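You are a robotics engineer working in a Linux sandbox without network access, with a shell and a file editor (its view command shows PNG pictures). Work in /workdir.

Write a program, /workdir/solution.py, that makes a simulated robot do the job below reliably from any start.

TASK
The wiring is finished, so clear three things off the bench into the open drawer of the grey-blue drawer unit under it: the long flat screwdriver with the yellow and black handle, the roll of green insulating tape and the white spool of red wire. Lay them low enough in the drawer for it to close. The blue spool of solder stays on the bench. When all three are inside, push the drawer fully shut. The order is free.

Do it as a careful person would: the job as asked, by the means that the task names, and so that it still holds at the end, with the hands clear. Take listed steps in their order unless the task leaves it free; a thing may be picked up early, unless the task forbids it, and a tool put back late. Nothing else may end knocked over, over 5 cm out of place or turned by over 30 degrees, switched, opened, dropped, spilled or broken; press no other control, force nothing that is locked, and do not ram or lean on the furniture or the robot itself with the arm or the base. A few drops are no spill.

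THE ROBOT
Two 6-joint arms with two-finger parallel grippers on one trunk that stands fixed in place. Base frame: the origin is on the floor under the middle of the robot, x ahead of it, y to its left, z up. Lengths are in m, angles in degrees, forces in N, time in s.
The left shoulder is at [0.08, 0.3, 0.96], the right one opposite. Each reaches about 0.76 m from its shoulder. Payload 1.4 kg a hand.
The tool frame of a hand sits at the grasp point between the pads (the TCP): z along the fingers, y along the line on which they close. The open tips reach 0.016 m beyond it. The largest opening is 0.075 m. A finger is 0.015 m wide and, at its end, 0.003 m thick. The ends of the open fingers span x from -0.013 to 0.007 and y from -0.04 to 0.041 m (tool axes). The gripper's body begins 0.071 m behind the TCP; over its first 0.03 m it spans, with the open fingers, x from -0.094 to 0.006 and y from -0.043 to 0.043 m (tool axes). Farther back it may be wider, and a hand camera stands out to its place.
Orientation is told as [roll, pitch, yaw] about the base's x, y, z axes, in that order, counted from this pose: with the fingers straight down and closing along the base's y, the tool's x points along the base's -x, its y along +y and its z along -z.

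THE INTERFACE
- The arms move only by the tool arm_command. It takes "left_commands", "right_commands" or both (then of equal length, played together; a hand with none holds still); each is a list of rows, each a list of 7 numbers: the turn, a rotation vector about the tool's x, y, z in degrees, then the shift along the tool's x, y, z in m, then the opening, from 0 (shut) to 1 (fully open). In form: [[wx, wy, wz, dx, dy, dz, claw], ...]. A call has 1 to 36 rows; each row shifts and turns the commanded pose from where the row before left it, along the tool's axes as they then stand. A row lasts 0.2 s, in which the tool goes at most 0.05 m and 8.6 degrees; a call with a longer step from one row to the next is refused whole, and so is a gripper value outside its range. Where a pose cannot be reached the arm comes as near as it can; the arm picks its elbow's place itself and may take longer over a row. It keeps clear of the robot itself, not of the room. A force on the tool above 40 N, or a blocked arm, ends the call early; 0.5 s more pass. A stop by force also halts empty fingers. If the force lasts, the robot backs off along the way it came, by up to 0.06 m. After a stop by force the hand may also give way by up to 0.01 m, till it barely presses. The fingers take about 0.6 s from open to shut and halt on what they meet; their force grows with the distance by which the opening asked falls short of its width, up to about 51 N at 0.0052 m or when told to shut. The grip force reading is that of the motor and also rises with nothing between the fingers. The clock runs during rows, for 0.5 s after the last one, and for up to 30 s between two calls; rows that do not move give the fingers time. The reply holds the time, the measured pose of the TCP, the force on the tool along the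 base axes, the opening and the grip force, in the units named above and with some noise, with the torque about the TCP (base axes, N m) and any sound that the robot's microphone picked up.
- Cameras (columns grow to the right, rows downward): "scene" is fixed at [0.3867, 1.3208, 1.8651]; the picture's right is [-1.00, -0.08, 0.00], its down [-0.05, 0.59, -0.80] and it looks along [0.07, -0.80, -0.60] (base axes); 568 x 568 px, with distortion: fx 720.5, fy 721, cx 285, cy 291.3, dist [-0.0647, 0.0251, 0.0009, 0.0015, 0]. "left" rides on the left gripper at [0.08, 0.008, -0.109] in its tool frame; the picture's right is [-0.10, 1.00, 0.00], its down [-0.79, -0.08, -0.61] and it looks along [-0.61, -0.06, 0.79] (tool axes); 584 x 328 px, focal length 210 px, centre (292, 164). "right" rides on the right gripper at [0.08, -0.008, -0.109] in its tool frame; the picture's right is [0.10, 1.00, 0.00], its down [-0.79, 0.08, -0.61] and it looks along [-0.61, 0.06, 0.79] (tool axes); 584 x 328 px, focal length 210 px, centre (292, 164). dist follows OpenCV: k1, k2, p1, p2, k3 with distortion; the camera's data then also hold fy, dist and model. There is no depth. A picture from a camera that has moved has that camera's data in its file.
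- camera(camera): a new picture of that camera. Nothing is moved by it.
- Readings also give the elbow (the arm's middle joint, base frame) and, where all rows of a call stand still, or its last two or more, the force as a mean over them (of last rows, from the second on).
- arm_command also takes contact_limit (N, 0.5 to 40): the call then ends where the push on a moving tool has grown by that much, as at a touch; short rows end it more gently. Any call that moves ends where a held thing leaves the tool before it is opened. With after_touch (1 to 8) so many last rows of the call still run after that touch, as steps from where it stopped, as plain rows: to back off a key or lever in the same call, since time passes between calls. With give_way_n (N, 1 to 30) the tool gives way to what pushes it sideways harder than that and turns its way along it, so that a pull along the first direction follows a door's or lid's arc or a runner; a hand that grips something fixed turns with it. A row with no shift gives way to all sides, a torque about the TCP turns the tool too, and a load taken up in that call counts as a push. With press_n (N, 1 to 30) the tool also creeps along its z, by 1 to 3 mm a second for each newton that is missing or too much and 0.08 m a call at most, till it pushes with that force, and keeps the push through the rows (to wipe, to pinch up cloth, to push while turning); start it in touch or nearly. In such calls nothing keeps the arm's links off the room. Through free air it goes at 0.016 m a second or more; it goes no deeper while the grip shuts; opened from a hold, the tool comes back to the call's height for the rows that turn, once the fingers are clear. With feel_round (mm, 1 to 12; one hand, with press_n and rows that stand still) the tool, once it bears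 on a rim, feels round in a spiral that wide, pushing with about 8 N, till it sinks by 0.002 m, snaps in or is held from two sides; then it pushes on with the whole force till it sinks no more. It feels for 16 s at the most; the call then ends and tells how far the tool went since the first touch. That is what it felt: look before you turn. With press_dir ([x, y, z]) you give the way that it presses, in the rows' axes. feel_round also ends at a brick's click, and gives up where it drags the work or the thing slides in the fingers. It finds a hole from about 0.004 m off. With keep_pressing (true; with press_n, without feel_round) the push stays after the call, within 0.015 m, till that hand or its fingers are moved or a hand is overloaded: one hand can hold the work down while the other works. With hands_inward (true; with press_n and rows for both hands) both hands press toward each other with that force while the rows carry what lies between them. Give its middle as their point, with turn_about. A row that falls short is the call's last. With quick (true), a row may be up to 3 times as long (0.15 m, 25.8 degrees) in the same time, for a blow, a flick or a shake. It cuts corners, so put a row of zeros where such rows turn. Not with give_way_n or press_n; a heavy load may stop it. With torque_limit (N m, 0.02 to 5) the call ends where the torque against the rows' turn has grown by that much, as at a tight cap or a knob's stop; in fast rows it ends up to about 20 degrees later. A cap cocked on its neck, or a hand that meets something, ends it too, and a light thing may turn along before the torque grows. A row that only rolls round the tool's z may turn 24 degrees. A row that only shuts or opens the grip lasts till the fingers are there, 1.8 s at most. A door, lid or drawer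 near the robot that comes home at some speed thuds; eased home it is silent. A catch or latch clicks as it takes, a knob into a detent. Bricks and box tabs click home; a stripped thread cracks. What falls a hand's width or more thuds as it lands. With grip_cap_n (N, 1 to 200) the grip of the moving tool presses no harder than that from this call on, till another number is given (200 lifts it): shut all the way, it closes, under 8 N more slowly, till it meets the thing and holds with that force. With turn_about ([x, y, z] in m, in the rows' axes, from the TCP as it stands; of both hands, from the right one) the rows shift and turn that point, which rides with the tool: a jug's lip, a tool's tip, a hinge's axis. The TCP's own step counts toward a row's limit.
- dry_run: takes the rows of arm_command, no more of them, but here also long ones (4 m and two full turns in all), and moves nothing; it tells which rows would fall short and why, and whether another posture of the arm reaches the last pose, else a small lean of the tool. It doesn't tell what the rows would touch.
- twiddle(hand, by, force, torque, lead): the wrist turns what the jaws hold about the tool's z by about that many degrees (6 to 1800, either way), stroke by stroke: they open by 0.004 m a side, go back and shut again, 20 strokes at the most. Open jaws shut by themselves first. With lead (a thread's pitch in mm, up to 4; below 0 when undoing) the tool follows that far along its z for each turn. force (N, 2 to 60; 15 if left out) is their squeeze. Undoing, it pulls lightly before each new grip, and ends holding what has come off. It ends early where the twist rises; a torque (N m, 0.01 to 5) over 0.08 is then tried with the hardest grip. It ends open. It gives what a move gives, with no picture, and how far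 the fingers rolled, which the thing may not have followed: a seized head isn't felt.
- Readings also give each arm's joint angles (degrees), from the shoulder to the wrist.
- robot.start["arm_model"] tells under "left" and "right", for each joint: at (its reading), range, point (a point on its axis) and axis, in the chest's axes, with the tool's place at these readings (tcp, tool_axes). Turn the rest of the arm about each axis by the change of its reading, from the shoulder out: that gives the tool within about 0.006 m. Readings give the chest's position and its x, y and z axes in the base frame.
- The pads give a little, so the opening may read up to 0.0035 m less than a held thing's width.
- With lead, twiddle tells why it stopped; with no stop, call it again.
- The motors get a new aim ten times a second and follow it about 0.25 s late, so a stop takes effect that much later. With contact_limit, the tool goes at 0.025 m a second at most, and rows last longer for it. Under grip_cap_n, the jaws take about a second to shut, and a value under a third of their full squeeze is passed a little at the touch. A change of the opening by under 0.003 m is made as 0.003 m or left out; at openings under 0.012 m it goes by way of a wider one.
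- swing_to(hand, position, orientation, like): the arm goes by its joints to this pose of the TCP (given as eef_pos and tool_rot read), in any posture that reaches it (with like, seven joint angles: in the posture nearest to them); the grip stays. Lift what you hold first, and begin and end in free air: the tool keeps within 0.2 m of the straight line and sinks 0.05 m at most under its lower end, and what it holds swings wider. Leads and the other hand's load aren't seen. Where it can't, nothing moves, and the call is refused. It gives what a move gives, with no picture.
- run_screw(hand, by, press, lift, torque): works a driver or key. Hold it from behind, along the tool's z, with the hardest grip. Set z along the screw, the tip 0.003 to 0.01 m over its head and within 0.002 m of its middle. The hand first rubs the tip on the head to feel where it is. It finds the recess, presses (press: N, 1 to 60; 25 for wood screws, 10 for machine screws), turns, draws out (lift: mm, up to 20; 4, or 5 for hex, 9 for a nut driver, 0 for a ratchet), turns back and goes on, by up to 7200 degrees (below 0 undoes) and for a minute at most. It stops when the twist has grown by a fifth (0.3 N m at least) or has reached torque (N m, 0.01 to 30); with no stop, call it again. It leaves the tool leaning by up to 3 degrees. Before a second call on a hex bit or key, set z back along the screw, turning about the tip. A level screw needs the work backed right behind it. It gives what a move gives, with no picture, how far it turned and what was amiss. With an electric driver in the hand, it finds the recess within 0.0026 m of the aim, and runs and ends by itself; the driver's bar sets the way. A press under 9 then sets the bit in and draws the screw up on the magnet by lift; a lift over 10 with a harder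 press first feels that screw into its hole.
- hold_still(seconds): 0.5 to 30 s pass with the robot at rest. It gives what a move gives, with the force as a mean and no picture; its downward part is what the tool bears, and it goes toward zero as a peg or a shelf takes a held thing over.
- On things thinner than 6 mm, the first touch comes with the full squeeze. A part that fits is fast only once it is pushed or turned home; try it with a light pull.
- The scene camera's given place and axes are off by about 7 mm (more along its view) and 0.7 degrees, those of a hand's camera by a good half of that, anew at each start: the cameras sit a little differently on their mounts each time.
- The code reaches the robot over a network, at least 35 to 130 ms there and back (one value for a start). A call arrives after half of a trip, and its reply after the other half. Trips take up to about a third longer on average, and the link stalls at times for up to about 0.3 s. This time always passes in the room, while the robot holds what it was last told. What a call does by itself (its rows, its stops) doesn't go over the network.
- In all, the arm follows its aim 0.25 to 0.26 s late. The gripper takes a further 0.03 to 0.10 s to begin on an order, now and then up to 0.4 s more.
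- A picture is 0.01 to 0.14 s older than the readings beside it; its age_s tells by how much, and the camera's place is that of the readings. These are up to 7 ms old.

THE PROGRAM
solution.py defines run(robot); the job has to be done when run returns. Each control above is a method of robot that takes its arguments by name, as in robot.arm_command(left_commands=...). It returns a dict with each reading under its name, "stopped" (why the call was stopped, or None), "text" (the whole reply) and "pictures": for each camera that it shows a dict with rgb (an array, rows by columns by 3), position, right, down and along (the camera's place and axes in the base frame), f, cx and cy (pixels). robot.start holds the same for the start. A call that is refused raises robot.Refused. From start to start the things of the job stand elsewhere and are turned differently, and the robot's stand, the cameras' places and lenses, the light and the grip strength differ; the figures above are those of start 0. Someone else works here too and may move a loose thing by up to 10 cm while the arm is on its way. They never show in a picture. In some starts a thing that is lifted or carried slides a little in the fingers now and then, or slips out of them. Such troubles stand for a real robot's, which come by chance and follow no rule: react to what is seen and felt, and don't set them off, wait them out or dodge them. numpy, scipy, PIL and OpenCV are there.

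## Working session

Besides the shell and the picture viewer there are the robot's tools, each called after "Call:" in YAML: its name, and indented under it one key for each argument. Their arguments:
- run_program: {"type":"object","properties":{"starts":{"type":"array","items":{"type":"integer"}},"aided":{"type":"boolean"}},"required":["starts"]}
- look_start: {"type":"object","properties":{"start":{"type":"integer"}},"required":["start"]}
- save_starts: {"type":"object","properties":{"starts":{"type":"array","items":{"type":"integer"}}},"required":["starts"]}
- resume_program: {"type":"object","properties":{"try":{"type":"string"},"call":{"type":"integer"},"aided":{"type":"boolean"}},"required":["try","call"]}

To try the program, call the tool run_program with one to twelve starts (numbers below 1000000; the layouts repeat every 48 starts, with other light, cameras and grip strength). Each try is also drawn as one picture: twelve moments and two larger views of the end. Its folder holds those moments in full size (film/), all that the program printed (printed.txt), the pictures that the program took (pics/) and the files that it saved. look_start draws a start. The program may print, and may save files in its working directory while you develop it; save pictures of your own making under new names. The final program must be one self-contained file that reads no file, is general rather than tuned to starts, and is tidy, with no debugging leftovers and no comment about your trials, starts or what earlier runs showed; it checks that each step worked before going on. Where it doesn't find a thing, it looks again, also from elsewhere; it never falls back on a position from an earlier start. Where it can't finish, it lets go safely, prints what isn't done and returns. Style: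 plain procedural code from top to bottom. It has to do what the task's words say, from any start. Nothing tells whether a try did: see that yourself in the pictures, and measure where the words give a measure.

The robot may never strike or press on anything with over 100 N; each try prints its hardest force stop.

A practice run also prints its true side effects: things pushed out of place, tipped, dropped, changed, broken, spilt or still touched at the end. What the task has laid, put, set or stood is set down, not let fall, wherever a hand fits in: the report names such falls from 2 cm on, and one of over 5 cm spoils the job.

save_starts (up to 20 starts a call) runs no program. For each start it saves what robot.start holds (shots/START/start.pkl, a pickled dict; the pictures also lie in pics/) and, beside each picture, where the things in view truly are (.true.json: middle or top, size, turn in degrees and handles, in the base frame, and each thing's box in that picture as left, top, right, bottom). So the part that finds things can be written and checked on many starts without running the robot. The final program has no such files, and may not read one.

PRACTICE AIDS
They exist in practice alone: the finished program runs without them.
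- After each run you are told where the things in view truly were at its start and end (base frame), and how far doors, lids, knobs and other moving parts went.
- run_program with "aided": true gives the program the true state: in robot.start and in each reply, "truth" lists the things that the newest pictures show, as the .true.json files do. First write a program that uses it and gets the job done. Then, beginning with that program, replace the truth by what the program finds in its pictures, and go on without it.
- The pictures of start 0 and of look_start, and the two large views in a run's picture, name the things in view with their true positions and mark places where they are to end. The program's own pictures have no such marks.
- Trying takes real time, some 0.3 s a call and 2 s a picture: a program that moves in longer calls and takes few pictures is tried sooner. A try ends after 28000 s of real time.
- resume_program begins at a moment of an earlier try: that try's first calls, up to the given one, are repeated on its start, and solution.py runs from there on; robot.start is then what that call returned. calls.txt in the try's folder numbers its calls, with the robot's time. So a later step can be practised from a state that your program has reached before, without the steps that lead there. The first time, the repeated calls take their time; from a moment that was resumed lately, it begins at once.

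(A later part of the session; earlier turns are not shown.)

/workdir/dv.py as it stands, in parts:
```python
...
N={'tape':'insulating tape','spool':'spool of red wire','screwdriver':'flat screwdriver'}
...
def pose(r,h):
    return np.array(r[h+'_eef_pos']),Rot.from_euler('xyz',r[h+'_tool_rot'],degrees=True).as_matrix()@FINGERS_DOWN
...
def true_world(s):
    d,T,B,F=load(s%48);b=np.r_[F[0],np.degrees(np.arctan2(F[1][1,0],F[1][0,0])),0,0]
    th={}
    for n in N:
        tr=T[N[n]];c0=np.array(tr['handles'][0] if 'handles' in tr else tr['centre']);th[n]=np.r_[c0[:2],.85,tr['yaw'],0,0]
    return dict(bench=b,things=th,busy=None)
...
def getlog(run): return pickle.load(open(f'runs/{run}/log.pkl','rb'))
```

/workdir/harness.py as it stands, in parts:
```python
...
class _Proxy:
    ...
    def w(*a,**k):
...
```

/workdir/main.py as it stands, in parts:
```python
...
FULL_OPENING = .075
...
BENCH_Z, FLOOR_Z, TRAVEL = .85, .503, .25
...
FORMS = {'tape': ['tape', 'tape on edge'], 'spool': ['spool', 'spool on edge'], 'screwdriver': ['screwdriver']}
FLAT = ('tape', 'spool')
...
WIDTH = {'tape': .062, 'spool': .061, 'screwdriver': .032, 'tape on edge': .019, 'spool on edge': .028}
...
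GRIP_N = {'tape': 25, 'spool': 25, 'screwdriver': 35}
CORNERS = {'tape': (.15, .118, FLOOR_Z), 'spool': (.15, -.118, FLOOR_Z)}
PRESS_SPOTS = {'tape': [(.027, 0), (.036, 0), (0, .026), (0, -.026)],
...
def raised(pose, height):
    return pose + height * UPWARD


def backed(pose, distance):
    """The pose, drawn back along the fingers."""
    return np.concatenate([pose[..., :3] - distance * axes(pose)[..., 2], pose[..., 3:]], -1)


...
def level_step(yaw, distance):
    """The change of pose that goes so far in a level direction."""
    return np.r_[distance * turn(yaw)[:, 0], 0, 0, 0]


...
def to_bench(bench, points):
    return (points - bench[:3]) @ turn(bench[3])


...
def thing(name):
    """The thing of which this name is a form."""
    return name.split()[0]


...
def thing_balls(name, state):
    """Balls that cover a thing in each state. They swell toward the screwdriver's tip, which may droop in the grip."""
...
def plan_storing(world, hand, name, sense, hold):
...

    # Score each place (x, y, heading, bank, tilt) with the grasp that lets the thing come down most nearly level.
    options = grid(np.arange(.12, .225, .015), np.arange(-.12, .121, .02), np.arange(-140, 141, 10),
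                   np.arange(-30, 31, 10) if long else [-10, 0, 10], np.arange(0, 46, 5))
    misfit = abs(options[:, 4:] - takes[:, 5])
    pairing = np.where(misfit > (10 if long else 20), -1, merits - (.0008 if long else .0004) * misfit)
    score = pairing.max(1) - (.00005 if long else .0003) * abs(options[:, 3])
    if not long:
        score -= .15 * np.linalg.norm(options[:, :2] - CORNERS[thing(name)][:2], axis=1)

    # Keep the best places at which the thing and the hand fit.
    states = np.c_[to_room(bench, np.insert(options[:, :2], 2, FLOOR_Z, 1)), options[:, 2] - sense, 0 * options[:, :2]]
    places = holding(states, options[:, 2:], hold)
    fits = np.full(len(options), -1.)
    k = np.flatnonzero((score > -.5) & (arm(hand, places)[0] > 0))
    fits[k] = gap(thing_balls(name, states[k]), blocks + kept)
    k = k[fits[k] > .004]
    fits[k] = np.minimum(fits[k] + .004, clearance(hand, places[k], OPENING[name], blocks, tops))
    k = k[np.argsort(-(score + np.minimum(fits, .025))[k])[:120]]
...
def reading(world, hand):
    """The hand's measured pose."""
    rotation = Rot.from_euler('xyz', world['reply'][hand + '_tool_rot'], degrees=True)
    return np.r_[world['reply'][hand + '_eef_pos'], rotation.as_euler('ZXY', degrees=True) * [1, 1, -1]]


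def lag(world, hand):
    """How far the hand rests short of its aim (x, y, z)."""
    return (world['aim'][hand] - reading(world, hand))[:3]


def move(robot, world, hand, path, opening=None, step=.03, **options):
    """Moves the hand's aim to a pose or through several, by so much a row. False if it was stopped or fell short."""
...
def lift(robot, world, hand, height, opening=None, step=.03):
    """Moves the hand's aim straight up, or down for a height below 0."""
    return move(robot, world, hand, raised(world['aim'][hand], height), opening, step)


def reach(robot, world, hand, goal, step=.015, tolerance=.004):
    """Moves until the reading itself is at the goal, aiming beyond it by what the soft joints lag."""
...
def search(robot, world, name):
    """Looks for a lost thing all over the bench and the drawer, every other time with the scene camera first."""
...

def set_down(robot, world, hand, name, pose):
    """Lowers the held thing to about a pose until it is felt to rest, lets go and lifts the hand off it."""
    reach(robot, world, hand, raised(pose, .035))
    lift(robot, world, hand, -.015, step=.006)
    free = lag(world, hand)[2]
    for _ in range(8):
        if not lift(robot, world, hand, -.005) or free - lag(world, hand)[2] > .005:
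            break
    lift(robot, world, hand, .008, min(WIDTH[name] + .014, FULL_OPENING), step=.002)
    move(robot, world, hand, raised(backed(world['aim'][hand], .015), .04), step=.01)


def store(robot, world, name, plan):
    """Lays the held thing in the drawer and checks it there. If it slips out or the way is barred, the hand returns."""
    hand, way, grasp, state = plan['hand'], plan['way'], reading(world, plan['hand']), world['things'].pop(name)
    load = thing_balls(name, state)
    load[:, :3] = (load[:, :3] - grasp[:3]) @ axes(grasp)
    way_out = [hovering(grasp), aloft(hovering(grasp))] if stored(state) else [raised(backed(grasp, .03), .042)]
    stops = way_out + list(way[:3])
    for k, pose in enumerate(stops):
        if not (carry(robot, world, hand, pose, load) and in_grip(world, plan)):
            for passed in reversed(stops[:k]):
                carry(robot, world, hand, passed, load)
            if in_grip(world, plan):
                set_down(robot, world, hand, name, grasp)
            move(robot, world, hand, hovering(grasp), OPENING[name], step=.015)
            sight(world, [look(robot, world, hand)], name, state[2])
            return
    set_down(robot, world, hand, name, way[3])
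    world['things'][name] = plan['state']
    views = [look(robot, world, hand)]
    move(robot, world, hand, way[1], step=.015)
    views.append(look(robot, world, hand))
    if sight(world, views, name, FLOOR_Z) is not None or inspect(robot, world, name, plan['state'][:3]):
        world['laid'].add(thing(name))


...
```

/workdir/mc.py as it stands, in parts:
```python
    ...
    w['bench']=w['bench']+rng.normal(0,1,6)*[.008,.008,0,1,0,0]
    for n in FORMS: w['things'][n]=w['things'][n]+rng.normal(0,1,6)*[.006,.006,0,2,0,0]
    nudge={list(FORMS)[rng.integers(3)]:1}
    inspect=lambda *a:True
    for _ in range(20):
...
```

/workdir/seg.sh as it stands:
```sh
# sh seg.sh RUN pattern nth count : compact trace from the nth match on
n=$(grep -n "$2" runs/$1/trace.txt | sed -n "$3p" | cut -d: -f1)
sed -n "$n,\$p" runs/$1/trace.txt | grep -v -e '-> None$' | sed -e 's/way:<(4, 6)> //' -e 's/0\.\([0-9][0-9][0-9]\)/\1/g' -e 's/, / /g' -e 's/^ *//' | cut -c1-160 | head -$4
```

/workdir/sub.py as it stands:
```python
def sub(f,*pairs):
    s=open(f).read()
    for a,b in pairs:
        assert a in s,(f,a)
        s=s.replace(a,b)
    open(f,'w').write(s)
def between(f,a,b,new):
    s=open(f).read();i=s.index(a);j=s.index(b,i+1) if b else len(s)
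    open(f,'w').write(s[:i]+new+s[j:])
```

```bash
cd /workdir && python summ.py 030; grep -h "^store screwdriver" runs/030_*/trace.txt | sed 's/.*grasp:\(\[[^]]*\]\).*/\1/' | tr '\n' ' '; echo; sh seg.sh 030_start311 "^store spool" 1 14; sh seg.sh 030_start320 "^draw_nearer" 1 26
```

```text
298 Tsp Ssp Pta Tta Sta Psc Psc Tsc Ssc Dc | ta z512 gap35, sp z517 gap32, sc z510 gap37, bench 5,-2,-0
300 Tta Sta Tsp Ssp Tsc Ssc Dc | ta z512 gap43, sp z517 gap26, sc z518 gap44, bench -3,-9,0
306 Ttax Ttax Tsp Ssp Tta Sta Psc Psc Psc Tsc Ssc Dc | ta z512 gap30, sp z517 gap23, sc z518 gap33, bench 1,-7,0
311 Tta Sta Tsp Ssp~57.4>0.0 ?sp Lsp Wsc Tsc Ssc ?sc Tsc Ssc Dc | ta z512 gap13, sp z532 gap43, sc z510 gap32, bench 1,9,0
      Ssp #47 >> ['heard: thud', 'stopped in row 15 (right hand): the held thing left the tool; the commanded pose is now the measured 
      Ssc #117 >> ['stopped in row 7 (left hand): the held thing left the tool; the commanded pose is now the measured one']
313 Pta Tta Sta Psp Tsp Ssp Psc Psc Tsc Ssc Dc | ta z512 gap21, sp z517 gap33, sc z510 gap40, bench -3,-3,0
320 Pta Tta Sta Psp Tsp Ssp Psc Psc Wsc Tsc Ssc Dc | ta z512 gap34, sp z517 gap37, sc z510 gap21, bench -5,4,0
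327 Tta Sta Psp Tsp Ssp Psc Wsc Tsc Ssc Dc | ta z512 gap31, sp z517 gap28, sc z518 gap19, bench -6,-6,0
335 Tta Sta Psp Tsp Ssp Psc Psc Psc Tsc Ssc Dc | ta z512 gap7, sp z517 gap37, sc z518 gap30, bench -9,4,0
[0.609 -0.091 0.869 81 -15 30] [0.621 0.024 0.869 -42 15 40] [0.570 -0.075 0.869 73 -10 30] [0.597 0.123 0.869 -43 10 30] [0.609 0.157 0.869 -64 15 30] [0.581 0.109 0.869 -75 10 30] [0.648 0.203 0.869 -39 15 30] [0.608 0.182 0.869 -44 10 30] [0.613 0.146 0.869 -67 15 30] 
store spool {score:030 hand:right hold:(0,019) width:061 opening:075 grasp:[666 -229 869 10 0 40] merit:015 state:[426 -210 503 90 0 -0]}
#46 t83.0 r move [650 -232 944 10 -0 42] off [-3 -2 -20] [0 0 -2] F[-3 0 -4] w57.4 g23 elb53
#47 >> ['heard: thud' 'stopped in row 15 (right hand): the held thing left the tool; the commanded pose is now the measured one']
#47 t87.3 r move [402 -216 926 86 -0 40] off [0 0 0] [0 0 0] F[0 0 0] w25.4 g0 elb103 STOPPED
#48 t90.9 r move [650 -232 944 10 -0 42] off [-1 -2 4] [0 0 1] F[-14 -1 -2] w0.0 g46 elb54
#49 t92.0 r move [618 -238 959 10 -0 42] off [0 -1 -6] [0 0 -1] F[7 1 2] w74.9 g0 elb66
#50 picture 13 right
see spool ([838 460 849 -0 0 1],361) err [462 547 346] tilt90
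search spool
park 
#51 t97.0 r move [180 -560 990 -65 0 0] off [-2 -1 1] [0 0 0] F[-1 4 -3] w0.0 g12 elb88
#52 picture 14 scene
inspect spool [675 -048 0.85]
#53 t102.2 r move [564 -078 991 15 0 40] off [0 -2 4] [0 0 1] F[-10 -5 -4] w0.0 g12 elb59
draw_nearer screwdriver {score:-238 hand:left hold:(012,019) width:032 opening:056 grasp:[629 -039 869 -54 25 45] last:[646 209 869 -34 25 45] state:[640 214 85
take screwdriver {score:-238 hand:left hold:(012,019) width:032 opening:056 grasp:[629 -039 869 -54 25 45] last:[646 209 869 -34 25 45] state:[640 214 850 -34 0
park 
#113 t193.7 r move [180 -560 990 -65 0 0] off [-1 0 0] [0 0 0] F[1 0 -1] w0.0 g10 elb88
#114 t200.8 l move [576 -007 940 -54 25 45] off [1 0 4] [0 0 1] F[-10 6 -1] w56.6 g0 elb72
#115 picture 28 left
see screwdriver ([627 -034 845 304 -4 -4],829) err [6 5 -5] -2 tilt157
#116 t203.2 l move [607 -026 883 -56 25 45] off [-3 0 2] [0 0 0] F[-11 8 0] w56.6 g0 elb64
#117 t204.0 l move [611 -026 885 -56 25 45] off [-2 -2 4] [0 0 0] F[-12 7 -1] w56.6 g0 elb62
#118 picture 29 left
see screwdriver ([627 -028 842 304 -4 -3],892) err [6 11 -8] -2 tilt157
#119 t205.8 l move [633 -032 858 -56 25 45] off [0 -4 13] [1 0 1] F[-12 6 1] w56.6 g0 elb52
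#120 picture 30 left
see screwdriver ([628 -026 844 306 0 0],774) err [7 13 -6] -0 tilt157
#121 t206.9 l move [633 -028 850 -54 25 45] off [1 -7 21] [0 0 2] F[-7 4 4] w56.6 g0 elb53
#122 picture 31 left
see screwdriver ([628 -025 849 304 5 4],610) err [7 14 -1] -2 tilt157
#123 t208.0 l move [633 -028 856 -54 25 45] off [2 -7 15] [0 0 2] F[-8 5 1] w56.6 g0 elb53
#124 t209.6 l move [633 -028 856 -54 25 45] off [2 -4 14] [1 0 1] F[-7 4 0] w33.1 g33 elb53
-> True
#125 t215.7 l move [646 209 882 -34 25 45] off [-3 -4 -9] [0 -1 -1] F[6 -1 -1] w33.1 g33 elb83
#126 t217.1 l move [646 209 888 -34 25 45] off [-4 -3 -12] [0 -1 -1] F[0 0 -2] w56.2 g0 elb83
#127 t218.7 l move [586 221 959 -34 25 45] off [3 -4 -2] [0 0 0] F[8 -2 1] w56.2 g0 elb93
#128 picture 32 left
see screwdriver ([641 209 846 -39 -3 -5],847) err [4 3 -4] -0 tilt173
best_storing screwdriver -> {score:024 hand:left hold:(012,019) width:032 opening:056 grasp:[648 203 869 -39 15 30] merit:012 state:[515 -046 503 -70 0 0]} (0.9
```

Call:
run_program:
  starts: [337,342,351,378,338,339,340,341,343,344,345,347]
  aided: true

```text
start 337: the program ran to its end; ended at 196 s after 128 calls; force stops 0; side effects: none; picture: runs/031_start337/film.png
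truly, at the start (base frame, m): flat screwdriver middle [0.566, 0.452, 0.865], turned 137.0 degrees; second drawer inside top [0.508, 0.338, 0.503], turned -45.0 degrees; insulating tape middle [0.419, 0.578, 0.859], turned 174.0 degrees; spool of red wire middle [0.78, 0.383, 0.864], turned -32.0 degrees; second drawer middle [0.468, 0.298, 0.511], slid to 0.25 (shut 0.0, open 0.395); new brass piezo disc middle [0.52, 0.689, 0.85], turned -45.0 degrees; small jack plug middle [0.383, 0.972, 0.855], turned -52.0 degrees; mini usb plug middle [0.331, 1.02, 0.854], turned 29.0 degrees; usb plug middle [0.253, 1.06, 0.854], turned 97.0 degrees; brass tip cleaner middle [0.626, 0.612, 0.859], turned -45.0 degrees; tip cleaner tray middle [0.626, 0.612, 0.854], turned -45.0 degrees
truly, at the end (base frame, m): spool of red wire middle [0.686, 0.344, 0.517], turned -79.0 degrees; second drawer middle [0.644, 0.475, 0.511], slid to -0.0 (shut 0.0, open 0.395); new brass piezo disc middle [0.52, 0.689, 0.85], turned -45.0 degrees
truly, parts that move: second drawer slides from 0 (shut) to 395 (open) mm: 250 at the start, 0 to 250.4 on the way, -0 at the end; top drawer slides from 0 (shut) to 395 (open) mm: 0 at the start, 0 to 0 on the way, 0 at the end; amplifier gain knob turns from 0 (shut) to 270 (open) degrees: 0 at the start, 0 to 0 on the way, 0 at the end; third drawer slides from 0 (shut) to 395 (open) mm: 0 at the start, 0 to 0 on the way, 0 at the end; bottom drawer slides from 0 (shut) to 395 (open) mm: 0 at the start, 0 to 0 on the way, 0 at the end; glue gun trigger turns from 0 (shut) to 24 (open) degrees: -0 at the start, -0 to -0 on the way, -0 at the end; fume fan switch turns from -12 (shut) to 12 (open) degrees: -12 at the start, -12 to -12 on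 the way, -12 at the end

start 342: the program ran to its end; ended at 181 s after 109 calls; force stops 0; side effects: none; picture: runs/031_start342/film.png
truly, at the start (base frame, m): flat screwdriver middle [0.536, 0.499, 0.865], turned -37.0 degrees; second drawer inside top [0.472, 0.303, 0.503], turned -45.0 degrees; insulating tape middle [0.35, 0.595, 0.859], turned -59.0 degrees; spool of red wire middle [0.654, 0.337, 0.864], turned -27.0 degrees; second drawer middle [0.432, 0.263, 0.511], slid to 0.25 (shut 0.0, open 0.395); new brass piezo disc middle [0.484, 0.654, 0.85], turned -45.0 degrees; small jack plug middle [0.348, 0.937, 0.855], turned -52.0 degrees; mini usb plug middle [0.295, 0.984, 0.854], turned 29.0 degrees; brass tip cleaner middle [0.59, 0.576, 0.859], turned -45.0 degrees; tip cleaner tray middle [0.59, 0.576, 0.854], turned -45.0 degrees; soldering iron cord middle [0.539, 0.875, 0.856]; small clear bag middle [0.278, 1.061, 0.85], its own corners [[0.222, 1.071, 0.85], [0.291, 1.005, 0.85], [0.334, 1.05, 0.85], [0.265, 1.116, 0.85]], 100% lying open
truly, at the end (base frame, m): flat screwdriver middle [0.611, 0.362, 0.518], turned -21.0 degrees; insulating tape middle [0.51, 0.456, 0.512], turned -159.0 degrees; spool of red wire middle [0.655, 0.308, 0.532], turned 154.0 degrees; second drawer middle [0.609, 0.439, 0.511], slid to -0.0 (shut 0.0, open 0.395); new brass piezo disc middle [0.484, 0.654, 0.85], turned -45.0 degrees; brass tip cleaner middle [0.59, 0.576, 0.859], turned -45.0 degrees; tip cleaner tray middle [0.59, 0.576, 0.854], turned -45.0 degrees; small jack plug middle [0.348, 0.937, 0.855], turned -52.0 degrees
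truly, parts that move: second drawer slides from 0 (shut) to 395 (open) mm: 250 at the start, -0 to 250.7 on the way, -0 at the end; top drawer slides from 0 (shut) to 395 (open) mm: 0 at the start, 0 to 0 on the way, 0 at the end; amplifier gain knob turns from 0 (shut) to 270 (open) degrees: 0 at the start, 0 to 0 on the way, 0 at the end; third drawer slides from 0 (shut) to 395 (open) mm: 0 at the start, 0 to 0 on the way, 0 at the end; bottom drawer slides from 0 (shut) to 395 (open) mm: 0 at the start, 0 to 0 on the way, 0 at the end; glue gun trigger turns from 0 (shut) to 24 (open) degrees: -0 at the start, -0 to -0 on the way, -0 at the end; amplifier power key slides from 0 (shut) to 1 (open) mm: -0 at the start, -0 to -0 on the way, -0 at the end

start 351: the program ran to its end; ended at 199 s after 125 calls; force stops 0; side effects: none; picture: runs/031_start351/film.png
truly, at the start (base frame, m): flat screwdriver middle [0.521, -0.118, 0.865], turned -92.0 degrees; second drawer inside top [0.479, -0.013, 0.503], turned -135.0 degrees; insulating tape middle [0.717, 0.055, 0.859], turned -25.0 degrees; spool of red wire middle [0.502, -0.317, 0.864], turned 106.0 degrees; second drawer middle [0.439, 0.027, 0.511], slid to 0.25 (shut 0.0, open 0.395); hot glue gun middle [0.661, -0.397, 0.865], turned 126.0 degrees; glue gun trigger middle [0.653, -0.394, 0.865], turned to -0.0 degrees (shut 0.0, open 24.0); spool of solder middle [0.721, -0.24, 0.864], turned -135.0 degrees; glue gun cord middle [0.7, -0.509, 0.857]; top drawer middle [0.616, -0.149, 0.616], slid to 0.0 (shut 0.0, open 0.395); brass tip cleaner middle [0.753, -0.131, 0.859], turned -135.0 degrees; tip cleaner tray middle [0.753, -0.131, 0.854], turned -135.0 degrees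; fume fan switch middle [0.685, -0.593, 0.864], turned to -12.0 degrees (shut -12.0, open 12.0); used carbon filter middle [0.733, -0.578, 0.954]; test amplifier middle [0.838, -0.343, 0.873], turned -135.0 degrees
truly, at the end (base frame, m): flat screwdriver middle [0.574, -0.148, 0.518], turned -112.0 degrees; insulating tape middle [0.647, -0.017, 0.512], turned 28.0 degrees; second drawer middle [0.616, -0.149, 0.511], slid to -0.0 (shut 0.0, open 0.395)
truly, parts that move: second drawer slides from 0 (shut) to 395 (open) mm: 250 at the start, 0 to 250.3 on the way, -0 at the end; glue gun trigger turns from 0 (shut) to 24 (open) degrees: -0 at the start, -0 to -0 on the way, -0 at the end; top drawer slides from 0 (shut) to 395 (open) mm: 0 at the start, 0 to 0 on the way, 0 at the end; fume fan switch turns from -12 (shut) to 12 (open) degrees: -12 at the start, -12 to -12 on the way, -12 at the end; amplifier gain knob turns from 0 (shut) to 270 (open) degrees: 0 at the start, 0 to 0 on the way, 0 at the end; third drawer slides from 0 (shut) to 395 (open) mm: 0 at the start, 0 to 0 on the way, 0 at the end; bottom drawer slides from 0 (shut) to 395 (open) mm: 0 at the start, 0 to 0 on the way, 0 at the end

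start 378: the program ran to its end; ended at 210 s after 126 calls; force stops 0; side effects: none; picture: runs/031_start378/film.png
truly, at the start (base frame, m): flat screwdriver middle [0.467, 0.497, 0.865], turned -84.0 degrees; second drawer inside top [0.472, 0.373, 0.503], turned -45.0 degrees; insulating tape middle [0.341, 0.626, 0.859], turned 165.0 degrees; spool of red wire middle [0.6, 0.246, 0.864], turned 114.0 degrees; second drawer middle [0.432, 0.333, 0.511], slid to 0.25 (shut 0.0, open 0.395); new brass piezo disc middle [0.484, 0.725, 0.85], turned -45.0 degrees; brass tip cleaner middle [0.59, 0.647, 0.859], turned -45.0 degrees; tip cleaner tray middle [0.59, 0.647, 0.854], turned -45.0 degrees; small jack plug middle [0.348, 1.007, 0.855], turned -52.0 degrees; mini usb plug middle [0.295, 1.055, 0.854], turned 29.0 degrees
truly, at the end (base frame, m): spool of red wire middle [0.644, 0.378, 0.517], turned 77.0 degrees; second drawer middle [0.609, 0.51, 0.511], slid to -0.0 (shut 0.0, open 0.395); new brass piezo disc middle [0.484, 0.725, 0.85], turned -45.0 degrees; brass tip cleaner middle [0.59, 0.647, 0.859], turned -45.0 degrees; tip cleaner tray middle [0.59, 0.647, 0.854], turned -45.0 degrees
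truly, parts that move: second drawer slides from 0 (shut) to 395 (open) mm: 250 at the start, 0 to 250 on the way, -0 at the end; glue gun trigger turns from 0 (shut) to 24 (open) degrees: -0 at the start, -0 to -0 on the way, -0 at the end; top drawer slides from 0 (shut) to 395 (open) mm: 0 at the start, 0 to 0 on the way, 0 at the end; amplifier gain knob turns from 0 (shut) to 270 (open) degrees: 0 at the start, 0 to 0 on the way, 0 at the end; third drawer slides from 0 (shut) to 395 (open) mm: 0 at the start, 0 to 0 on the way, 0 at the end; bottom drawer slides from 0 (shut) to 395 (open) mm: 0 at the start, 0 to 0 on the way, 0 at the end

start 338: the program ran to its end; ended at 231 s after 133 calls; force stops 0; side effects: none; picture: runs/031_start338/film.png
truly, at the start (base frame, m): flat screwdriver middle [0.691, -0.023, 0.865], turned 62.0 degrees; second drawer inside top [0.548, -0.07, 0.503], turned -90.0 degrees; insulating tape middle [0.563, 0.109, 0.859], turned 138.0 degrees; spool of red wire middle [0.566, -0.129, 0.864], turned -170.0 degrees; second drawer middle [0.491, -0.07, 0.511], slid to 0.25 (shut 0.0, open 0.395); new brass piezo disc middle [0.805, 0.17, 0.85], turned -90.0 degrees
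truly, at the end (base frame, m): spool of red wire middle [0.676, -0.197, 0.517], turned -99.0 degrees; second drawer middle [0.741, -0.07, 0.511], slid to -0.0 (shut 0.0, open 0.395)
truly, parts that move: second drawer slides from 0 (shut) to 395 (open) mm: 250 at the start, -0 to 250 on the way, -0 at the end; top drawer slides from 0 (shut) to 395 (open) mm: 0 at the start, 0 to 0 on the way, 0 at the end; third drawer slides from 0 (shut) to 395 (open) mm: 0 at the start, 0 to 0 on the way, 0 at the end; bottom drawer slides from 0 (shut) to 395 (open) mm: 0 at the start, 0 to 0 on the way, 0 at the end; glue gun trigger turns from 0 (shut) to 24 (open) degrees: -0 at the start, -0 to -0 on the way, -0 at the end; amplifier power key slides from 0 (shut) to 1 (open) mm: -0 at the start, -0 to -0 on the way, -0 at the end; amplifier gain knob turns from 0 (shut) to 270 (open) degrees: 0 at the start, 0 to 0 on the way, 0 at the end

start 339: the program ran to its end; ended at 225 s after 133 calls; force stops 0; side effects: none; picture: runs/031_start339/film.png
truly, at the start (base frame, m): flat screwdriver middle [0.579, -0.125, 0.865], turned -60.0 degrees; second drawer inside top [0.498, -0.07, 0.503], turned -90.0 degrees; insulating tape middle [0.522, 0.096, 0.859], turned 44.0 degrees; spool of red wire middle [0.739, -0.168, 0.864], turned -13.0 degrees; second drawer middle [0.441, -0.07, 0.511], slid to 0.25 (shut 0.0, open 0.395); new brass piezo disc middle [0.755, 0.17, 0.85], turned -90.0 degrees
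truly, at the end (base frame, m): insulating tape middle [0.623, 0.034, 0.512], turned -25.0 degrees; second drawer middle [0.691, -0.07, 0.511], slid to -0.0 (shut 0.0, open 0.395)
truly, parts that move: second drawer slides from 0 (shut) to 395 (open) mm: 250 at the start, -0 to 250.3 on the way, -0 at the end; top drawer slides from 0 (shut) to 395 (open) mm: 0 at the start, 0 to 0 on the way, 0 at the end; amplifier power key slides from 0 (shut) to 1 (open) mm: -0 at the start, -0 to -0 on the way, -0 at the end; third drawer slides from 0 (shut) to 395 (open) mm: 0 at the start, 0 to 0 on the way, 0 at the end; bottom drawer slides from 0 (shut) to 395 (open) mm: 0 at the start, 0 to 0 on the way, 0 at the end; glue gun trigger turns from 0 (shut) to 24 (open) degrees: -0 at the start, -0 to -0 on the way, -0 at the end; amplifier gain knob turns from 0 (shut) to 270 (open) degrees: 0 at the start, 0 to 0 on the way, 0 at the end

start 340: the program ran to its end; ended at 271 s after 171 calls; force stops 0; side effects: none; picture: runs/031_start340/film.png
truly, at the start (base frame, m): flat screwdriver middle [0.713, -0.076, 0.865], turned 5.0 degrees; second drawer inside top [0.598, -0.02, 0.503], turned -90.0 degrees; insulating tape middle [0.734, 0.237, 0.859], turned 52.0 degrees; spool of red wire middle [0.64, -0.263, 0.864], turned 147.0 degrees; second drawer middle [0.541, -0.02, 0.511], slid to 0.25 (shut 0.0, open 0.395)
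truly, at the end (base frame, m): insulating tape middle [0.712, 0.096, 0.512], turned -23.0 degrees; second drawer middle [0.791, -0.02, 0.511], slid to -0.0 (shut 0.0, open 0.395)
truly, parts that move: second drawer slides from 0 (shut) to 395 (open) mm: 250 at the start, -0 to 250 on the way, -0 at the end; glue gun trigger turns from 0 (shut) to 24 (open) degrees: -0 at the start, -0 to -0 on the way, -0 at the end; top drawer slides from 0 (shut) to 395 (open) mm: 0 at the start, 0 to 0 on the way, 0 at the end; amplifier gain knob turns from 0 (shut) to 270 (open) degrees: 0 at the start, 0 to 0 on the way, 0 at the end; third drawer slides from 0 (shut) to 395 (open) mm: 0 at the start, 0 to 0 on the way, 0 at the end; bottom drawer slides from 0 (shut) to 395 (open) mm: 0 at the start, 0 to 0 on the way, 0 at the end; fume fan switch turns from -12 (shut) to 12 (open) degrees: -12 at the start, -12 to -12 on the way, -12 at the end

start 341: the program ran to its end; ended at 239 s after 141 calls; force stops 0; side effects: none; picture: runs/031_start341/film.png
truly, at the start (base frame, m): flat screwdriver middle [0.681, -0.105, 0.865], turned -18.0 degrees; second drawer inside top [0.548, -0.07, 0.503], turned -90.0 degrees; insulating tape middle [0.629, 0.262, 0.859], turned 18.0 degrees; spool of red wire middle [0.739, -0.327, 0.864], turned 129.0 degrees; second drawer middle [0.491, -0.07, 0.511], slid to 0.25 (shut 0.0, open 0.395); new brass piezo disc middle [0.805, 0.17, 0.85], turned -90.0 degrees
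truly, at the end (base frame, m): flat screwdriver middle [0.743, -0.105, 0.518], turned 82.0 degrees; insulating tape middle [0.669, 0.032, 0.512], turned -86.0 degrees; second drawer middle [0.741, -0.07, 0.511], slid to -0.0 (shut 0.0, open 0.395)
truly, parts that move: second drawer slides from 0 (shut) to 395 (open) mm: 250 at the start, 0 to 250 on the way, -0 at the end; top drawer slides from 0 (shut) to 395 (open) mm: 0 at the start, 0 to 0 on the way, 0 at the end; glue gun trigger turns from 0 (shut) to 24 (open) degrees: -0 at the start, -0 to -0 on the way, -0 at the end; amplifier gain knob turns from 0 (shut) to 270 (open) degrees: 0 at the start, 0 to 0 on the way, 0 at the end; bottom drawer slides from 0 (shut) to 395 (open) mm: 0 at the start, 0 to 0 on the way, 0 at the end; fume fan switch turns from -12 (shut) to 12 (open) degrees: -12 at the start, -12 to -12 on the way, -12 at the end

start 343: the program ran to its end; ended at 195 s after 110 calls; force stops 0; side effects: none; picture: runs/031_start343/film.png
truly, at the start (base frame, m): flat screwdriver middle [0.609, 0.003, 0.865], turned -15.0 degrees; second drawer inside top [0.548, -0.07, 0.503], turned -90.0 degrees; insulating tape middle [0.64, 0.233, 0.859], turned -48.0 degrees; spool of red wire middle [0.59, -0.329, 0.864], turned -112.0 degrees; second drawer middle [0.491, -0.07, 0.511], slid to 0.25 (shut 0.0, open 0.395); new brass piezo disc middle [0.805, 0.17, 0.85], turned -90.0 degrees
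truly, at the end (base frame, m): flat screwdriver middle [0.734, -0.119, 0.518], turned -71.0 degrees; spool of red wire middle [0.679, -0.2, 0.517], turned -13.0 degrees; second drawer middle [0.741, -0.07, 0.511], slid to -0.0 (shut 0.0, open 0.395)
truly, parts that move: second drawer slides from 0 (shut) to 395 (open) mm: 250 at the start, 0 to 250.1 on the way, -0 at the end; glue gun trigger turns from 0 (shut) to 24 (open) degrees: -0 at the start, -0 to -0 on the way, -0 at the end; top drawer slides from 0 (shut) to 395 (open) mm: 0 at the start, 0 to 0 on the way, 0 at the end; third drawer slides from 0 (shut) to 395 (open) mm: 0 at the start, 0 to 0 on the way, 0 at the end; bottom drawer slides from 0 (shut) to 395 (open) mm: 0 at the start, 0 to 0 on the way, 0 at the end

start 344: the program ran to its end; ended at 208 s after 122 calls; force stops 0; side effects: none; picture: runs/031_start344/film.png
truly, at the start (base frame, m): flat screwdriver middle [0.677, 0.026, 0.865], turned -41.0 degrees; second drawer inside top [0.548, -0.07, 0.503], turned -90.0 degrees; insulating tape middle [0.768, 0.291, 0.859], turned 136.0 degrees; spool of red wire middle [0.599, -0.17, 0.864], turned -136.0 degrees; second drawer middle [0.491, -0.07, 0.511], slid to 0.25 (shut 0.0, open 0.395); new brass piezo disc middle [0.805, 0.17, 0.85], turned -90.0 degrees
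truly, at the end (base frame, m): flat screwdriver middle [0.754, -0.027, 0.518], turned -79.0 degrees; insulating tape middle [0.643, 0.009, 0.512], turned 144.0 degrees; spool of red wire middle [0.675, -0.172, 0.517], turned -53.0 degrees; second drawer middle [0.741, -0.07, 0.511], slid to -0.0 (shut 0.0, open 0.395)
truly, parts that move: second drawer slides from 0 (shut) to 395 (open) mm: 250 at the start, 0 to 250 on the way, -0 at the end; glue gun trigger turns from 0 (shut) to 24 (open) degrees: -0 at the start, -0 to -0 on the way, -0 at the end; top drawer slides from 0 (shut) to 395 (open) mm: 0 at the start, 0 to 0 on the way, 0 at the end; amplifier power key slides from 0 (shut) to 1 (open) mm: -0 at the start, -0 to -0 on the way, -0 at the end; third drawer slides from 0 (shut) to 395 (open) mm: 0 at the start, 0 to 0 on the way, 0 at the end; bottom drawer slides from 0 (shut) to 395 (open) mm: 0 at the start, 0 to 0 on the way, 0 at the end; amplifier gain knob turns from 0 (shut) to 270 (open) degrees: 0 at the start, 0 to 0 on the way, 0 at the end

start 345: the program ran to its end; ended at 219 s after 125 calls; force stops 0; side effects: none; picture: runs/031_start345/film.png
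truly, at the start (base frame, m): flat screwdriver middle [0.67, -0.103, 0.865], turned -105.0 degrees; second drawer inside top [0.498, -0.12, 0.503], turned -90.0 degrees; insulating tape middle [0.657, 0.282, 0.859], turned -80.0 degrees; spool of red wire middle [0.543, -0.245, 0.864], turned -112.0 degrees; second drawer middle [0.441, -0.12, 0.511], slid to 0.25 (shut 0.0, open 0.395); new brass piezo disc middle [0.755, 0.12, 0.85], turned -90.0 degrees; top drawer middle [0.691, -0.12, 0.616], slid to 0.0 (shut 0.0, open 0.395)
truly, at the end (base frame, m): insulating tape middle [0.62, -0.012, 0.512], turned -176.0 degrees; spool of red wire middle [0.62, -0.23, 0.517], turned 148.0 degrees; second drawer middle [0.691, -0.12, 0.511], slid to -0.0 (shut 0.0, open 0.395)
truly, parts that move: second drawer slides from 0 (shut) to 395 (open) mm: 250 at the start, 0 to 250.4 on the way, -0 at the end; top drawer slides from 0 (shut) to 395 (open) mm: 0 at the start, 0 to 0 on the way, 0 at the end; glue gun trigger turns from 0 (shut) to 24 (open) degrees: -0 at the start, -0 to -0 on the way, -0 at the end; third drawer slides from 0 (shut) to 395 (open) mm: 0 at the start, 0 to 0 on the way, 0 at the end; bottom drawer slides from 0 (shut) to 395 (open) mm: 0 at the start, 0 to 0 on the way, 0 at the end; amplifier gain knob turns from 0 (shut) to 270 (open) degrees: 0 at the start, 0 to 0 on the way, 0 at the end

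start 347: the program ran to its end; ended at 192 s after 110 calls; force stops 0; side effects: none; picture: runs/031_start347/film.png
truly, at the start (base frame, m): flat screwdriver middle [0.618, 0.048, 0.865], turned -19.0 degrees; second drawer inside top [0.548, -0.02, 0.503], turned -90.0 degrees; insulating tape middle [0.616, 0.366, 0.859], turned -98.0 degrees; spool of red wire middle [0.633, -0.262, 0.864], turned -57.0 degrees; second drawer middle [0.491, -0.02, 0.511], slid to 0.25 (shut 0.0, open 0.395); new brass piezo disc middle [0.805, 0.22, 0.85], turned -90.0 degrees
truly, at the end (base frame, m): flat screwdriver middle [0.752, -0.07, 0.518], turned -69.0 degrees; spool of red wire middle [0.673, -0.128, 0.517], turned 32.0 degrees; second drawer middle [0.741, -0.02, 0.511], slid to -0.0 (shut 0.0, open 0.395)
truly, parts that move: second drawer slides from 0 (shut) to 395 (open) mm: 250 at the start, -0 to 250 on the way, -0 at the end; top drawer slides from 0 (shut) to 395 (open) mm: 0 at the start, 0 to 0 on the way, 0 at the end; third drawer slides from 0 (shut) to 395 (open) mm: 0 at the start, 0 to 0 on the way, 0 at the end; bottom drawer slides from 0 (shut) to 395 (open) mm: 0 at the start, 0 to 0 on the way, 0 at the end
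```

```bash
cd /workdir && python summ.py 031; sh seg.sh 031_start342 "^take spool" 1 40
```

```text
337 Ttax Tta Sta Tsc Ssc Psp Tsp Ssp Dc | ta z512 gap28, sp z517 gap13, sc z518 gap24, bench -8,3,-0
338 Tta Sta Tsp Ssp~59.5>0.0 Psc Tsc Ssc Dc | ta z512 gap43, sp z517 gap7, sc z518 gap29, bench -4,-10,-0
339 Tta Sta~61.0>59.4 Tsc Ssc Psp Tsp Ssp Tsp Ssp Dc | ta z512 gap31, sp z517 gap20, sc z518 gap42, bench -5,4,-1
      Ssp #83 >> ['stopped in row 7 (right hand): the held thing left the tool; the commanded pose is now the measured one']
340 Tspx Pta Pta Tta Sta Psp Tsp Ssp Psc Psc Tsc Ssc Dc | ta z512 gap20, sp z517 gap32, sc z518 gap31, bench -7,-1,1
341 Ttax Ttax Tsc Ssc Pta Tta Sta Psp Tsp Ssp Dc | ta z512 gap32, sp z517 gap27, sc z518 gap27, bench -5,1,-0
342 Tta Sta Tsp Ssp~57.8>0.0 Tsc Ssc Dc | ta z512 gap54, sp z532 gap9, sc z518 gap10, bench 17,-10,-0
343 Tsp Ssp Tta Sta Tsc Ssc Dc | ta z512 gap45, sp z517 gap5, sc z518 gap14, bench -1,-8,-0
344 Tsp Ssp Tsc Ssc Pta Pta Tta Sta Dc | ta z512 gap18, sp z517 gap32, sc z518 gap19, bench -1,1,0
345 Tsp Ssp Tta Sta Wsc Wsc Tsc Ssc Dc | ta z512 gap26, sp z517 gap25, sc z518 gap15, bench -10,-5,0
347 Tta Sta Tsp Ssp Tscx Tsc Ssc Dc | ta z512 gap45, sp z517 gap27, sc z518 gap15, bench 1,-5,-1
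351 Tsp Ssp Tscx Tsc Ssc Pta Tta Sta Dc | ta z512 gap19, sp z517 gap39, sc z518 gap37, bench -4,2,0
378 Tspx Tscx Tsc Ssc Ttax Tta Sta~61.0>59.4 Tsp Ssp Dc | ta z512 gap9, sp z517 gap16, sc z518 gap13, bench -14,1,1
take spool {score:035 hand:left hold:(0,019) width:061 opening:075 grasp:[658 333 869 0 0 40] merit:018 state:[486 122 503 -50 0 -0]}
#39 t66.2 l move [308 257 925 -50 0 20] off [-2 1 -4] [0 -1 0] F[-4 1 -3] w75.1 g0 elb127
#40 t69.1 l move [607 333 950 0 0 40] off [-2 -2 3] [-1 0 1] F[-11 -1 -3] w75.1 g0 elb72
#41 picture 10 left
see spool ([655 338 848 -3 0 1],1.000) err [1 1 -2]
#42 t71.2 l move [631 340 891 0 0 40] off [-4 -2 4] [0 0 0] F[-4 -1 0] w75.1 g0 elb71
#43 picture 11 left
see spool ([656 338 848 2 0 1],977) err [2 1 -2]
#44 t72.8 l move [656 340 864 0 0 40] off [-3 0 5] [0 0 0] F[-11 -3 -1] w75.1 g0 elb63
#45 picture 12 left
see spool ([656 337 849 -7 0 1],919) err [2 0 -1]
#46 t74.6 l move [656 340 864 0 0 40] off [-3 0 5] [0 0 0] F[0 -1 1] w57.8 g21 elb63
-> True
store spool {score:035 hand:left hold:(0,019) width:061 opening:075 grasp:[658 333 869 0 0 40] merit:018 state:[486 122 503 -50 0 -0]}
#47 t76.6 l move [634 340 934 -0 0 40] off [-4 0 -16] [0 0 -2] F[-2 -1 -4] w57.8 g21 elb62
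#48 t80.3 l move [463 104 925 -50 0 40] off [-4 4 -7] [1 0 -1] F[7 -3 0] w57.8 g20 elb104
#49 t83.5 l move [463 104 615 -50 0 40] off [-3 1 2] [0 0 -1] F[-2 1 3] w57.8 g21 elb111
#50 t85.3 l move [484 125 563 -50 0 40] off [0 -1 3] [0 0 0] F[-3 0 5] w57.8 g21 elb100
set_down left spool [484 125 522 -50 0 40]
#51 t86.1 l move [484 126 554 -50 0 40] off [7 -5 11] [0 0 1] F[-4 1 7] w57.8 g21 elb98
#52 t86.9 l move [477 130 546 -50 0 40] off [16 -9 17] [0 1 3] F[1 -2 5] w57.8 g21 elb99
#53 t87.7 l move [468 135 540 -50 0 40] off [24 -13 23] [0 1 5] F[0 0 7] w57.8 g21 elb100
#54 t88.9 l move [468 135 525 -50 0 40] off [31 -18 37] [-1 1 7] F[-8 3 17] w57.8 g21 elb98
#55 t89.7 l move [468 135 520 -50 0 40] off [39 -22 43] [-1 2 9] F[-4 2 16] w57.8 g21 elb97
#56 t91.3 l move [468 135 528 -50 0 40] off [38 -20 33] [-2 3 8] F[2 -1 6] w74.8 g0 elb97
#57 t93.1 l move [462 142 579 -50 0 40] off [-4 0 -5] [-1 0 0] F[2 -2 -4] w74.8 g0 elb109
#58 picture 13 left
#59 t94.6 l move [463 104 615 -50 0 40] off [-2 2 -4] [0 0 0] F[2 0 -2] w74.8 g0 elb110
#60 picture 14 left
inspect spool [486 122 503]
#61 t97.7 l move [463 104 925 -50 0 40] off [-3 3 -7] [0 0 -1] F[-3 1 -3] w74.8 g0 elb105
#62 t100.7 l move [449 144 925 -30 0 25] off [-3 1 2] [0 0 0] F[2 -1 1] w18.9 g0 elb95
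#63 t103.3 l move [449 144 630 -30 0 25] off [-2 0 6] [0 0 0] F[-6 0 5] w0.0 g14 elb109
#64 picture 15 left
see spool on edge ([479 129 499 62 2 -1],792) err [2 -1 -4] tilt90
see spool on edge ([479 129 499 62 2 -1],792) err [2 -1 -4] tilt90
-> True
best_storing screwdriver -> {score:032 hand:left hold:(012,019) width:032 opening:056 grasp:[489 526 869 -40 5 15] merit:019 state:[376 210 503 -20 0 0]} (1.2s)
take screwdriver {score:032 hand:left hold:(012,019) width:032 opening:056 grasp:[489 526 869 -40 5 15] merit:019 state:[376 210 503 -20 0 0]}
#65 t107.6 l move [449 144 925 -30 0 25] off [-3 1 -6] [0 0 -1] F[-3 1 -3] w0.0 g15 elb95
```

```bash
cd /workdir && cat > t45.py <<'E'
exec(open('dv.py').read())
import re
np.set_printoptions(suppress=True)
rows=[]
for run in sorted(glob.glob('runs/01[5-7]_*')+glob.glob('runs/02[279]_*')+glob.glob('runs/03[01]_*')):
    s=int(run.split('start')[1]);w=true_world(s);ls=open(run+'/trace.txt').read().split('\n');L=None
    for i,l in enumerate(ls):
        m=re.match(r'\s*set_down (\w+) (\w+)[a-z ]*\[(.*)\]',l)
        if not m: continue
        p=np.array(m[3].split(),float)
        if p[2]>.7: continue
        zs=[];pic=None
        for q in ls[i+1:i+24]:
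            mm=re.search(r'move \[(.*?)\] off \[(.*?)\].* g(\d+)',q)
            if mm and int(mm[3])>10 and pic is None: zs.append((np.array(mm[1].split(),float)[2]*1000+int(mm[2].split(',')[2]),int(mm[2].split(',')[2])))
            mm=re.search(r'picture (\d+)',q)
            if mm and pic is None: pic=int(mm[1])
        L=L or getlog(run[5:]);T={x['name']:x for k in (pic,pic+1) for x in L[k][2]['truth']}
        if N[m[2]] not in T or not zs: continue
        x=T[N[m[2]]];c=np.array(x['handles'][0] if 'handles' in x else x['centre'])
        e=to_bench(w['bench'],c)-to_bench(w['bench'],p[:3]);pb=to_bench(w['bench'],p[:3])
        rows.append((run[5:],m[1],m[2],zs[-1][0]-p[2]*1000,zs[0][1],zs[-1][1],e[0]*1000,e[1]*1000*np.sign(pb[1]),to_bench(w['bench'],c)[1]*1000,to_bench(w['bench'],c)[0]*1000,p[5]))
for n in N:
    a=np.array([r[3:] for r in rows if r[2]==n]);print(n,len(a),'cols: rest-above-plan, first lag, last lag, eX, eY(outward), |Y|, X');a[:,5]=abs(a[:,5]);print(np.percentile(a[:,:7],[0,3,10,50,90,97,100],axis=0).round())
for r in rows:
    if r[3]>17 or (r[2]!='screwdriver' and abs(r[8])>126): print(r[:3],np.round(r[3:]))
E
python t45.py
```

```text
tape 69 cols: rest-above-plan, first lag, last lag, eX, eY(outward), |Y|, X
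[[ -6.   0.   5. -11. -11.  79. 110.]
 [ -5.   0.   6.  -7.  -8.  84. 119.]
 [ -3.   1.   7.  -6.  -5.  89. 136.]
 [  1.   2.   9.  -1.   3. 102. 145.]
 [  7.   3.  11.   3.  13. 116. 154.]
 [ 10.   3.  12.   6.  16. 124. 159.]
 [ 11.   6.  14.   8.  17. 130. 162.]]
spool 68 cols: rest-above-plan, first lag, last lag, eX, eY(outward), |Y|, X
[[ -4.  -3.   5.  -6. -16.  82. 127.]
 [ -4.  -1.   6.  -3. -11.  90. 129.]
 [ -3.   0.   6.  -2.  -8.  97. 137.]
 [  0.   1.   8.   2.  -0. 107. 147.]
 [  4.   2.  10.   7.   7. 124. 155.]
 [ 12.   3.  11.  13.  13. 130. 161.]
 [ 41.  11.  43.  20.  16. 134. 163.]]
screwdriver 63 cols: rest-above-plan, first lag, last lag, eX, eY(outward), |Y|, X
[[ -4.  -2.   4.  -8. -16.   0. 130.]
 [ -3.  -1.   5.  -5. -14.   1. 132.]
 [ -2.  -1.   6.  -4.  -8.   3. 145.]
 [  6.   0.   8.   3.   5.  17. 172.]
 [ 12.   2.  10.  12.  19.  39. 214.]
 [ 13.   3.  11.  20.  25.  96. 221.]
 [ 14.  21.  26.  21.  27. 104. 227.]]
('022_start198', 'left', 'spool') [  -1.    0.    6.    5.    9. -134.  158.   40.]
('022_start219', 'left', 'tape') [ 11.   3.  10.   8.  16. 130. 153.  25.]
('022_start229', 'right', 'spool') [   0.    2.    6.   -2.    8. -133.  141.   30.]
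('027_start243', 'right', 'spool') [   1.    1.    8.    0.    2. -128.  145.   25.]
('027_start277', 'right', 'spool') [   2.    0.    7.   -1.    7. -130.  141.   30.]
('030_start298', 'right', 'spool') [  19.    1.   10.    0.   -3. -103.  155.   35.]
('030_start335', 'left', 'tape') [ -3.   1.   9.  -2.   0. 127. 139.  25.]
('031_start338', 'right', 'spool') [   0.    1.    8.    4.   -6. -127.  150.   25.]
('031_start342', 'left', 'spool') [  41.   11.   43.   -1.   -8. -126.  154.   40.]
('031_start343', 'right', 'spool') [   2.    2.    9.    3.   -1. -130.  152.   25.]
```

```bash
cd /workdir && cat > e7.py <<'E'
from sub import *
between('main.py','def set_down(','def store(','''def set_down(robot, world, hand, name, pose, aside):
    """Lowers the held thing to about a pose until it is felt to rest, lets go and lifts the hand off it.

    If it comes to rest well above that pose, it has met something, and is lowered again a step aside.
    """
    for steps in range(3):
        if steps:
            lift(robot, world, hand, .02 - lag(world, hand)[2], step=.01)
        reach(robot, world, hand, raised(pose + steps * aside, .035))
        lift(robot, world, hand, -.015, step=.006)
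        free = lag(world, hand)[2]
        for _ in range(8):
            if free < -.02 or not lift(robot, world, hand, -.005) or free - lag(world, hand)[2] > .005:
                break
        if reading(world, hand)[2] - pose[2] < .026:
            break
    lift(robot, world, hand, .008, min(WIDTH[name] + .014, FULL_OPENING), step=.002)
    move(robot, world, hand, raised(backed(world['aim'][hand], .015), .04), step=.01)


''')
sub('main.py',("set_down(robot, world, hand, name, grasp)","set_down(robot, world, hand, name, grasp, 0)"),
("    set_down(robot, world, hand, name, way[3])\n","""    side = np.sign(to_bench(world['bench'], thing_balls(name, plan['state'])[:, :3])[:, 1].mean())
    set_down(robot, world, hand, name, way[3], level_step(world['bench'][3] - 90, .02 * side))
"""),
("{'tape': (.15, .118, FLOOR_Z), 'spool': (.15, -.118, FLOOR_Z)}","{'tape': (.15, .104, FLOOR_Z), 'spool': (.15, -.104, FLOOR_Z)}"),
("        score -= .15 * np.linalg.norm(options[:, :2] - CORNERS[thing(name)][:2], axis=1)\n",
 "        score -= .15 * np.linalg.norm(options[:, :2] - CORNERS[thing(name)][:2], axis=1)\n        score -= .006 * (abs(options[:, 1]) > .11)\n"))
sub('mc2.py',("BK=[]","BK=[];PL=[]"),("w['laid'].add(n);BK","w['laid'].add(n);PL.append((n,p['score'],*to_bench(w['bench'],p['state'][:3])[:2]));BK"))
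open('mc2.py','a').write("""for n in FORMS:
    a=np.array([p[1:] for p in PL if p[0]==n])*1000;print(n,'score',np.percentile(a[:,0],[0,10,50]).round(),'Y',sorted(Counter(a[:,2].round().astype(int).tolist()).items()))
""")
E
cp main.py main_v2.py; python e7.py; export OMP_NUM_THREADS=1; (python mc2.py 0 550 main.py > m0.txt &  python mc2.py 1 550 main.py > m1.txt; wait); cat m0.txt m1.txt| cut -c1-200 | sed 's/np.float64//g' | grep -v -e '^place' -e '^moves'
```

```text
32 ok Pta Sta35 Psp Ssp38 moved Psc Psc Psc Wh Ssc23
45 jobs
bank [((0.0), 6), ((5.0), 5), ((10.0), 8), ((15.0), 21), ((20.0), 5)]
tape score [26. 33. 42.] Y [(80, 1), (100, 44)]
spool score [22. 35. 38.] Y [(-100, 45)]
screwdriver score [14. 19. 28.] Y [(-20, 15), (0, 3), (20, 24), (40, 2), (100, 1)]
46 jobs
bank [((0.0), 6), ((5.0), 6), ((10.0), 13), ((15.0), 18), ((20.0), 3)]
tape score [24. 27. 38.] Y [(80, 4), (100, 41), (120, 1)]
spool score [19. 28. 36.] Y [(-120, 1), (-100, 43), (-80, 2)]
screwdriver score [15. 23. 30.] Y [(-100, 1), (-20, 11), (0, 2), (20, 28), (100, 4)]
```

```bash
cd /workdir && cat > offs.py <<'E'

_store0=store
def store(robot,world,name,plan):
    if name in FLAT:
        plan['way'][1:]+=level_step(world['bench'][3]+90,.045*np.sign(CORNERS[name][1]))
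    _store0(robot,world,name,plan)
E
cat main.py offs.py harness.py > solution.py
```

```text
(no output)
```

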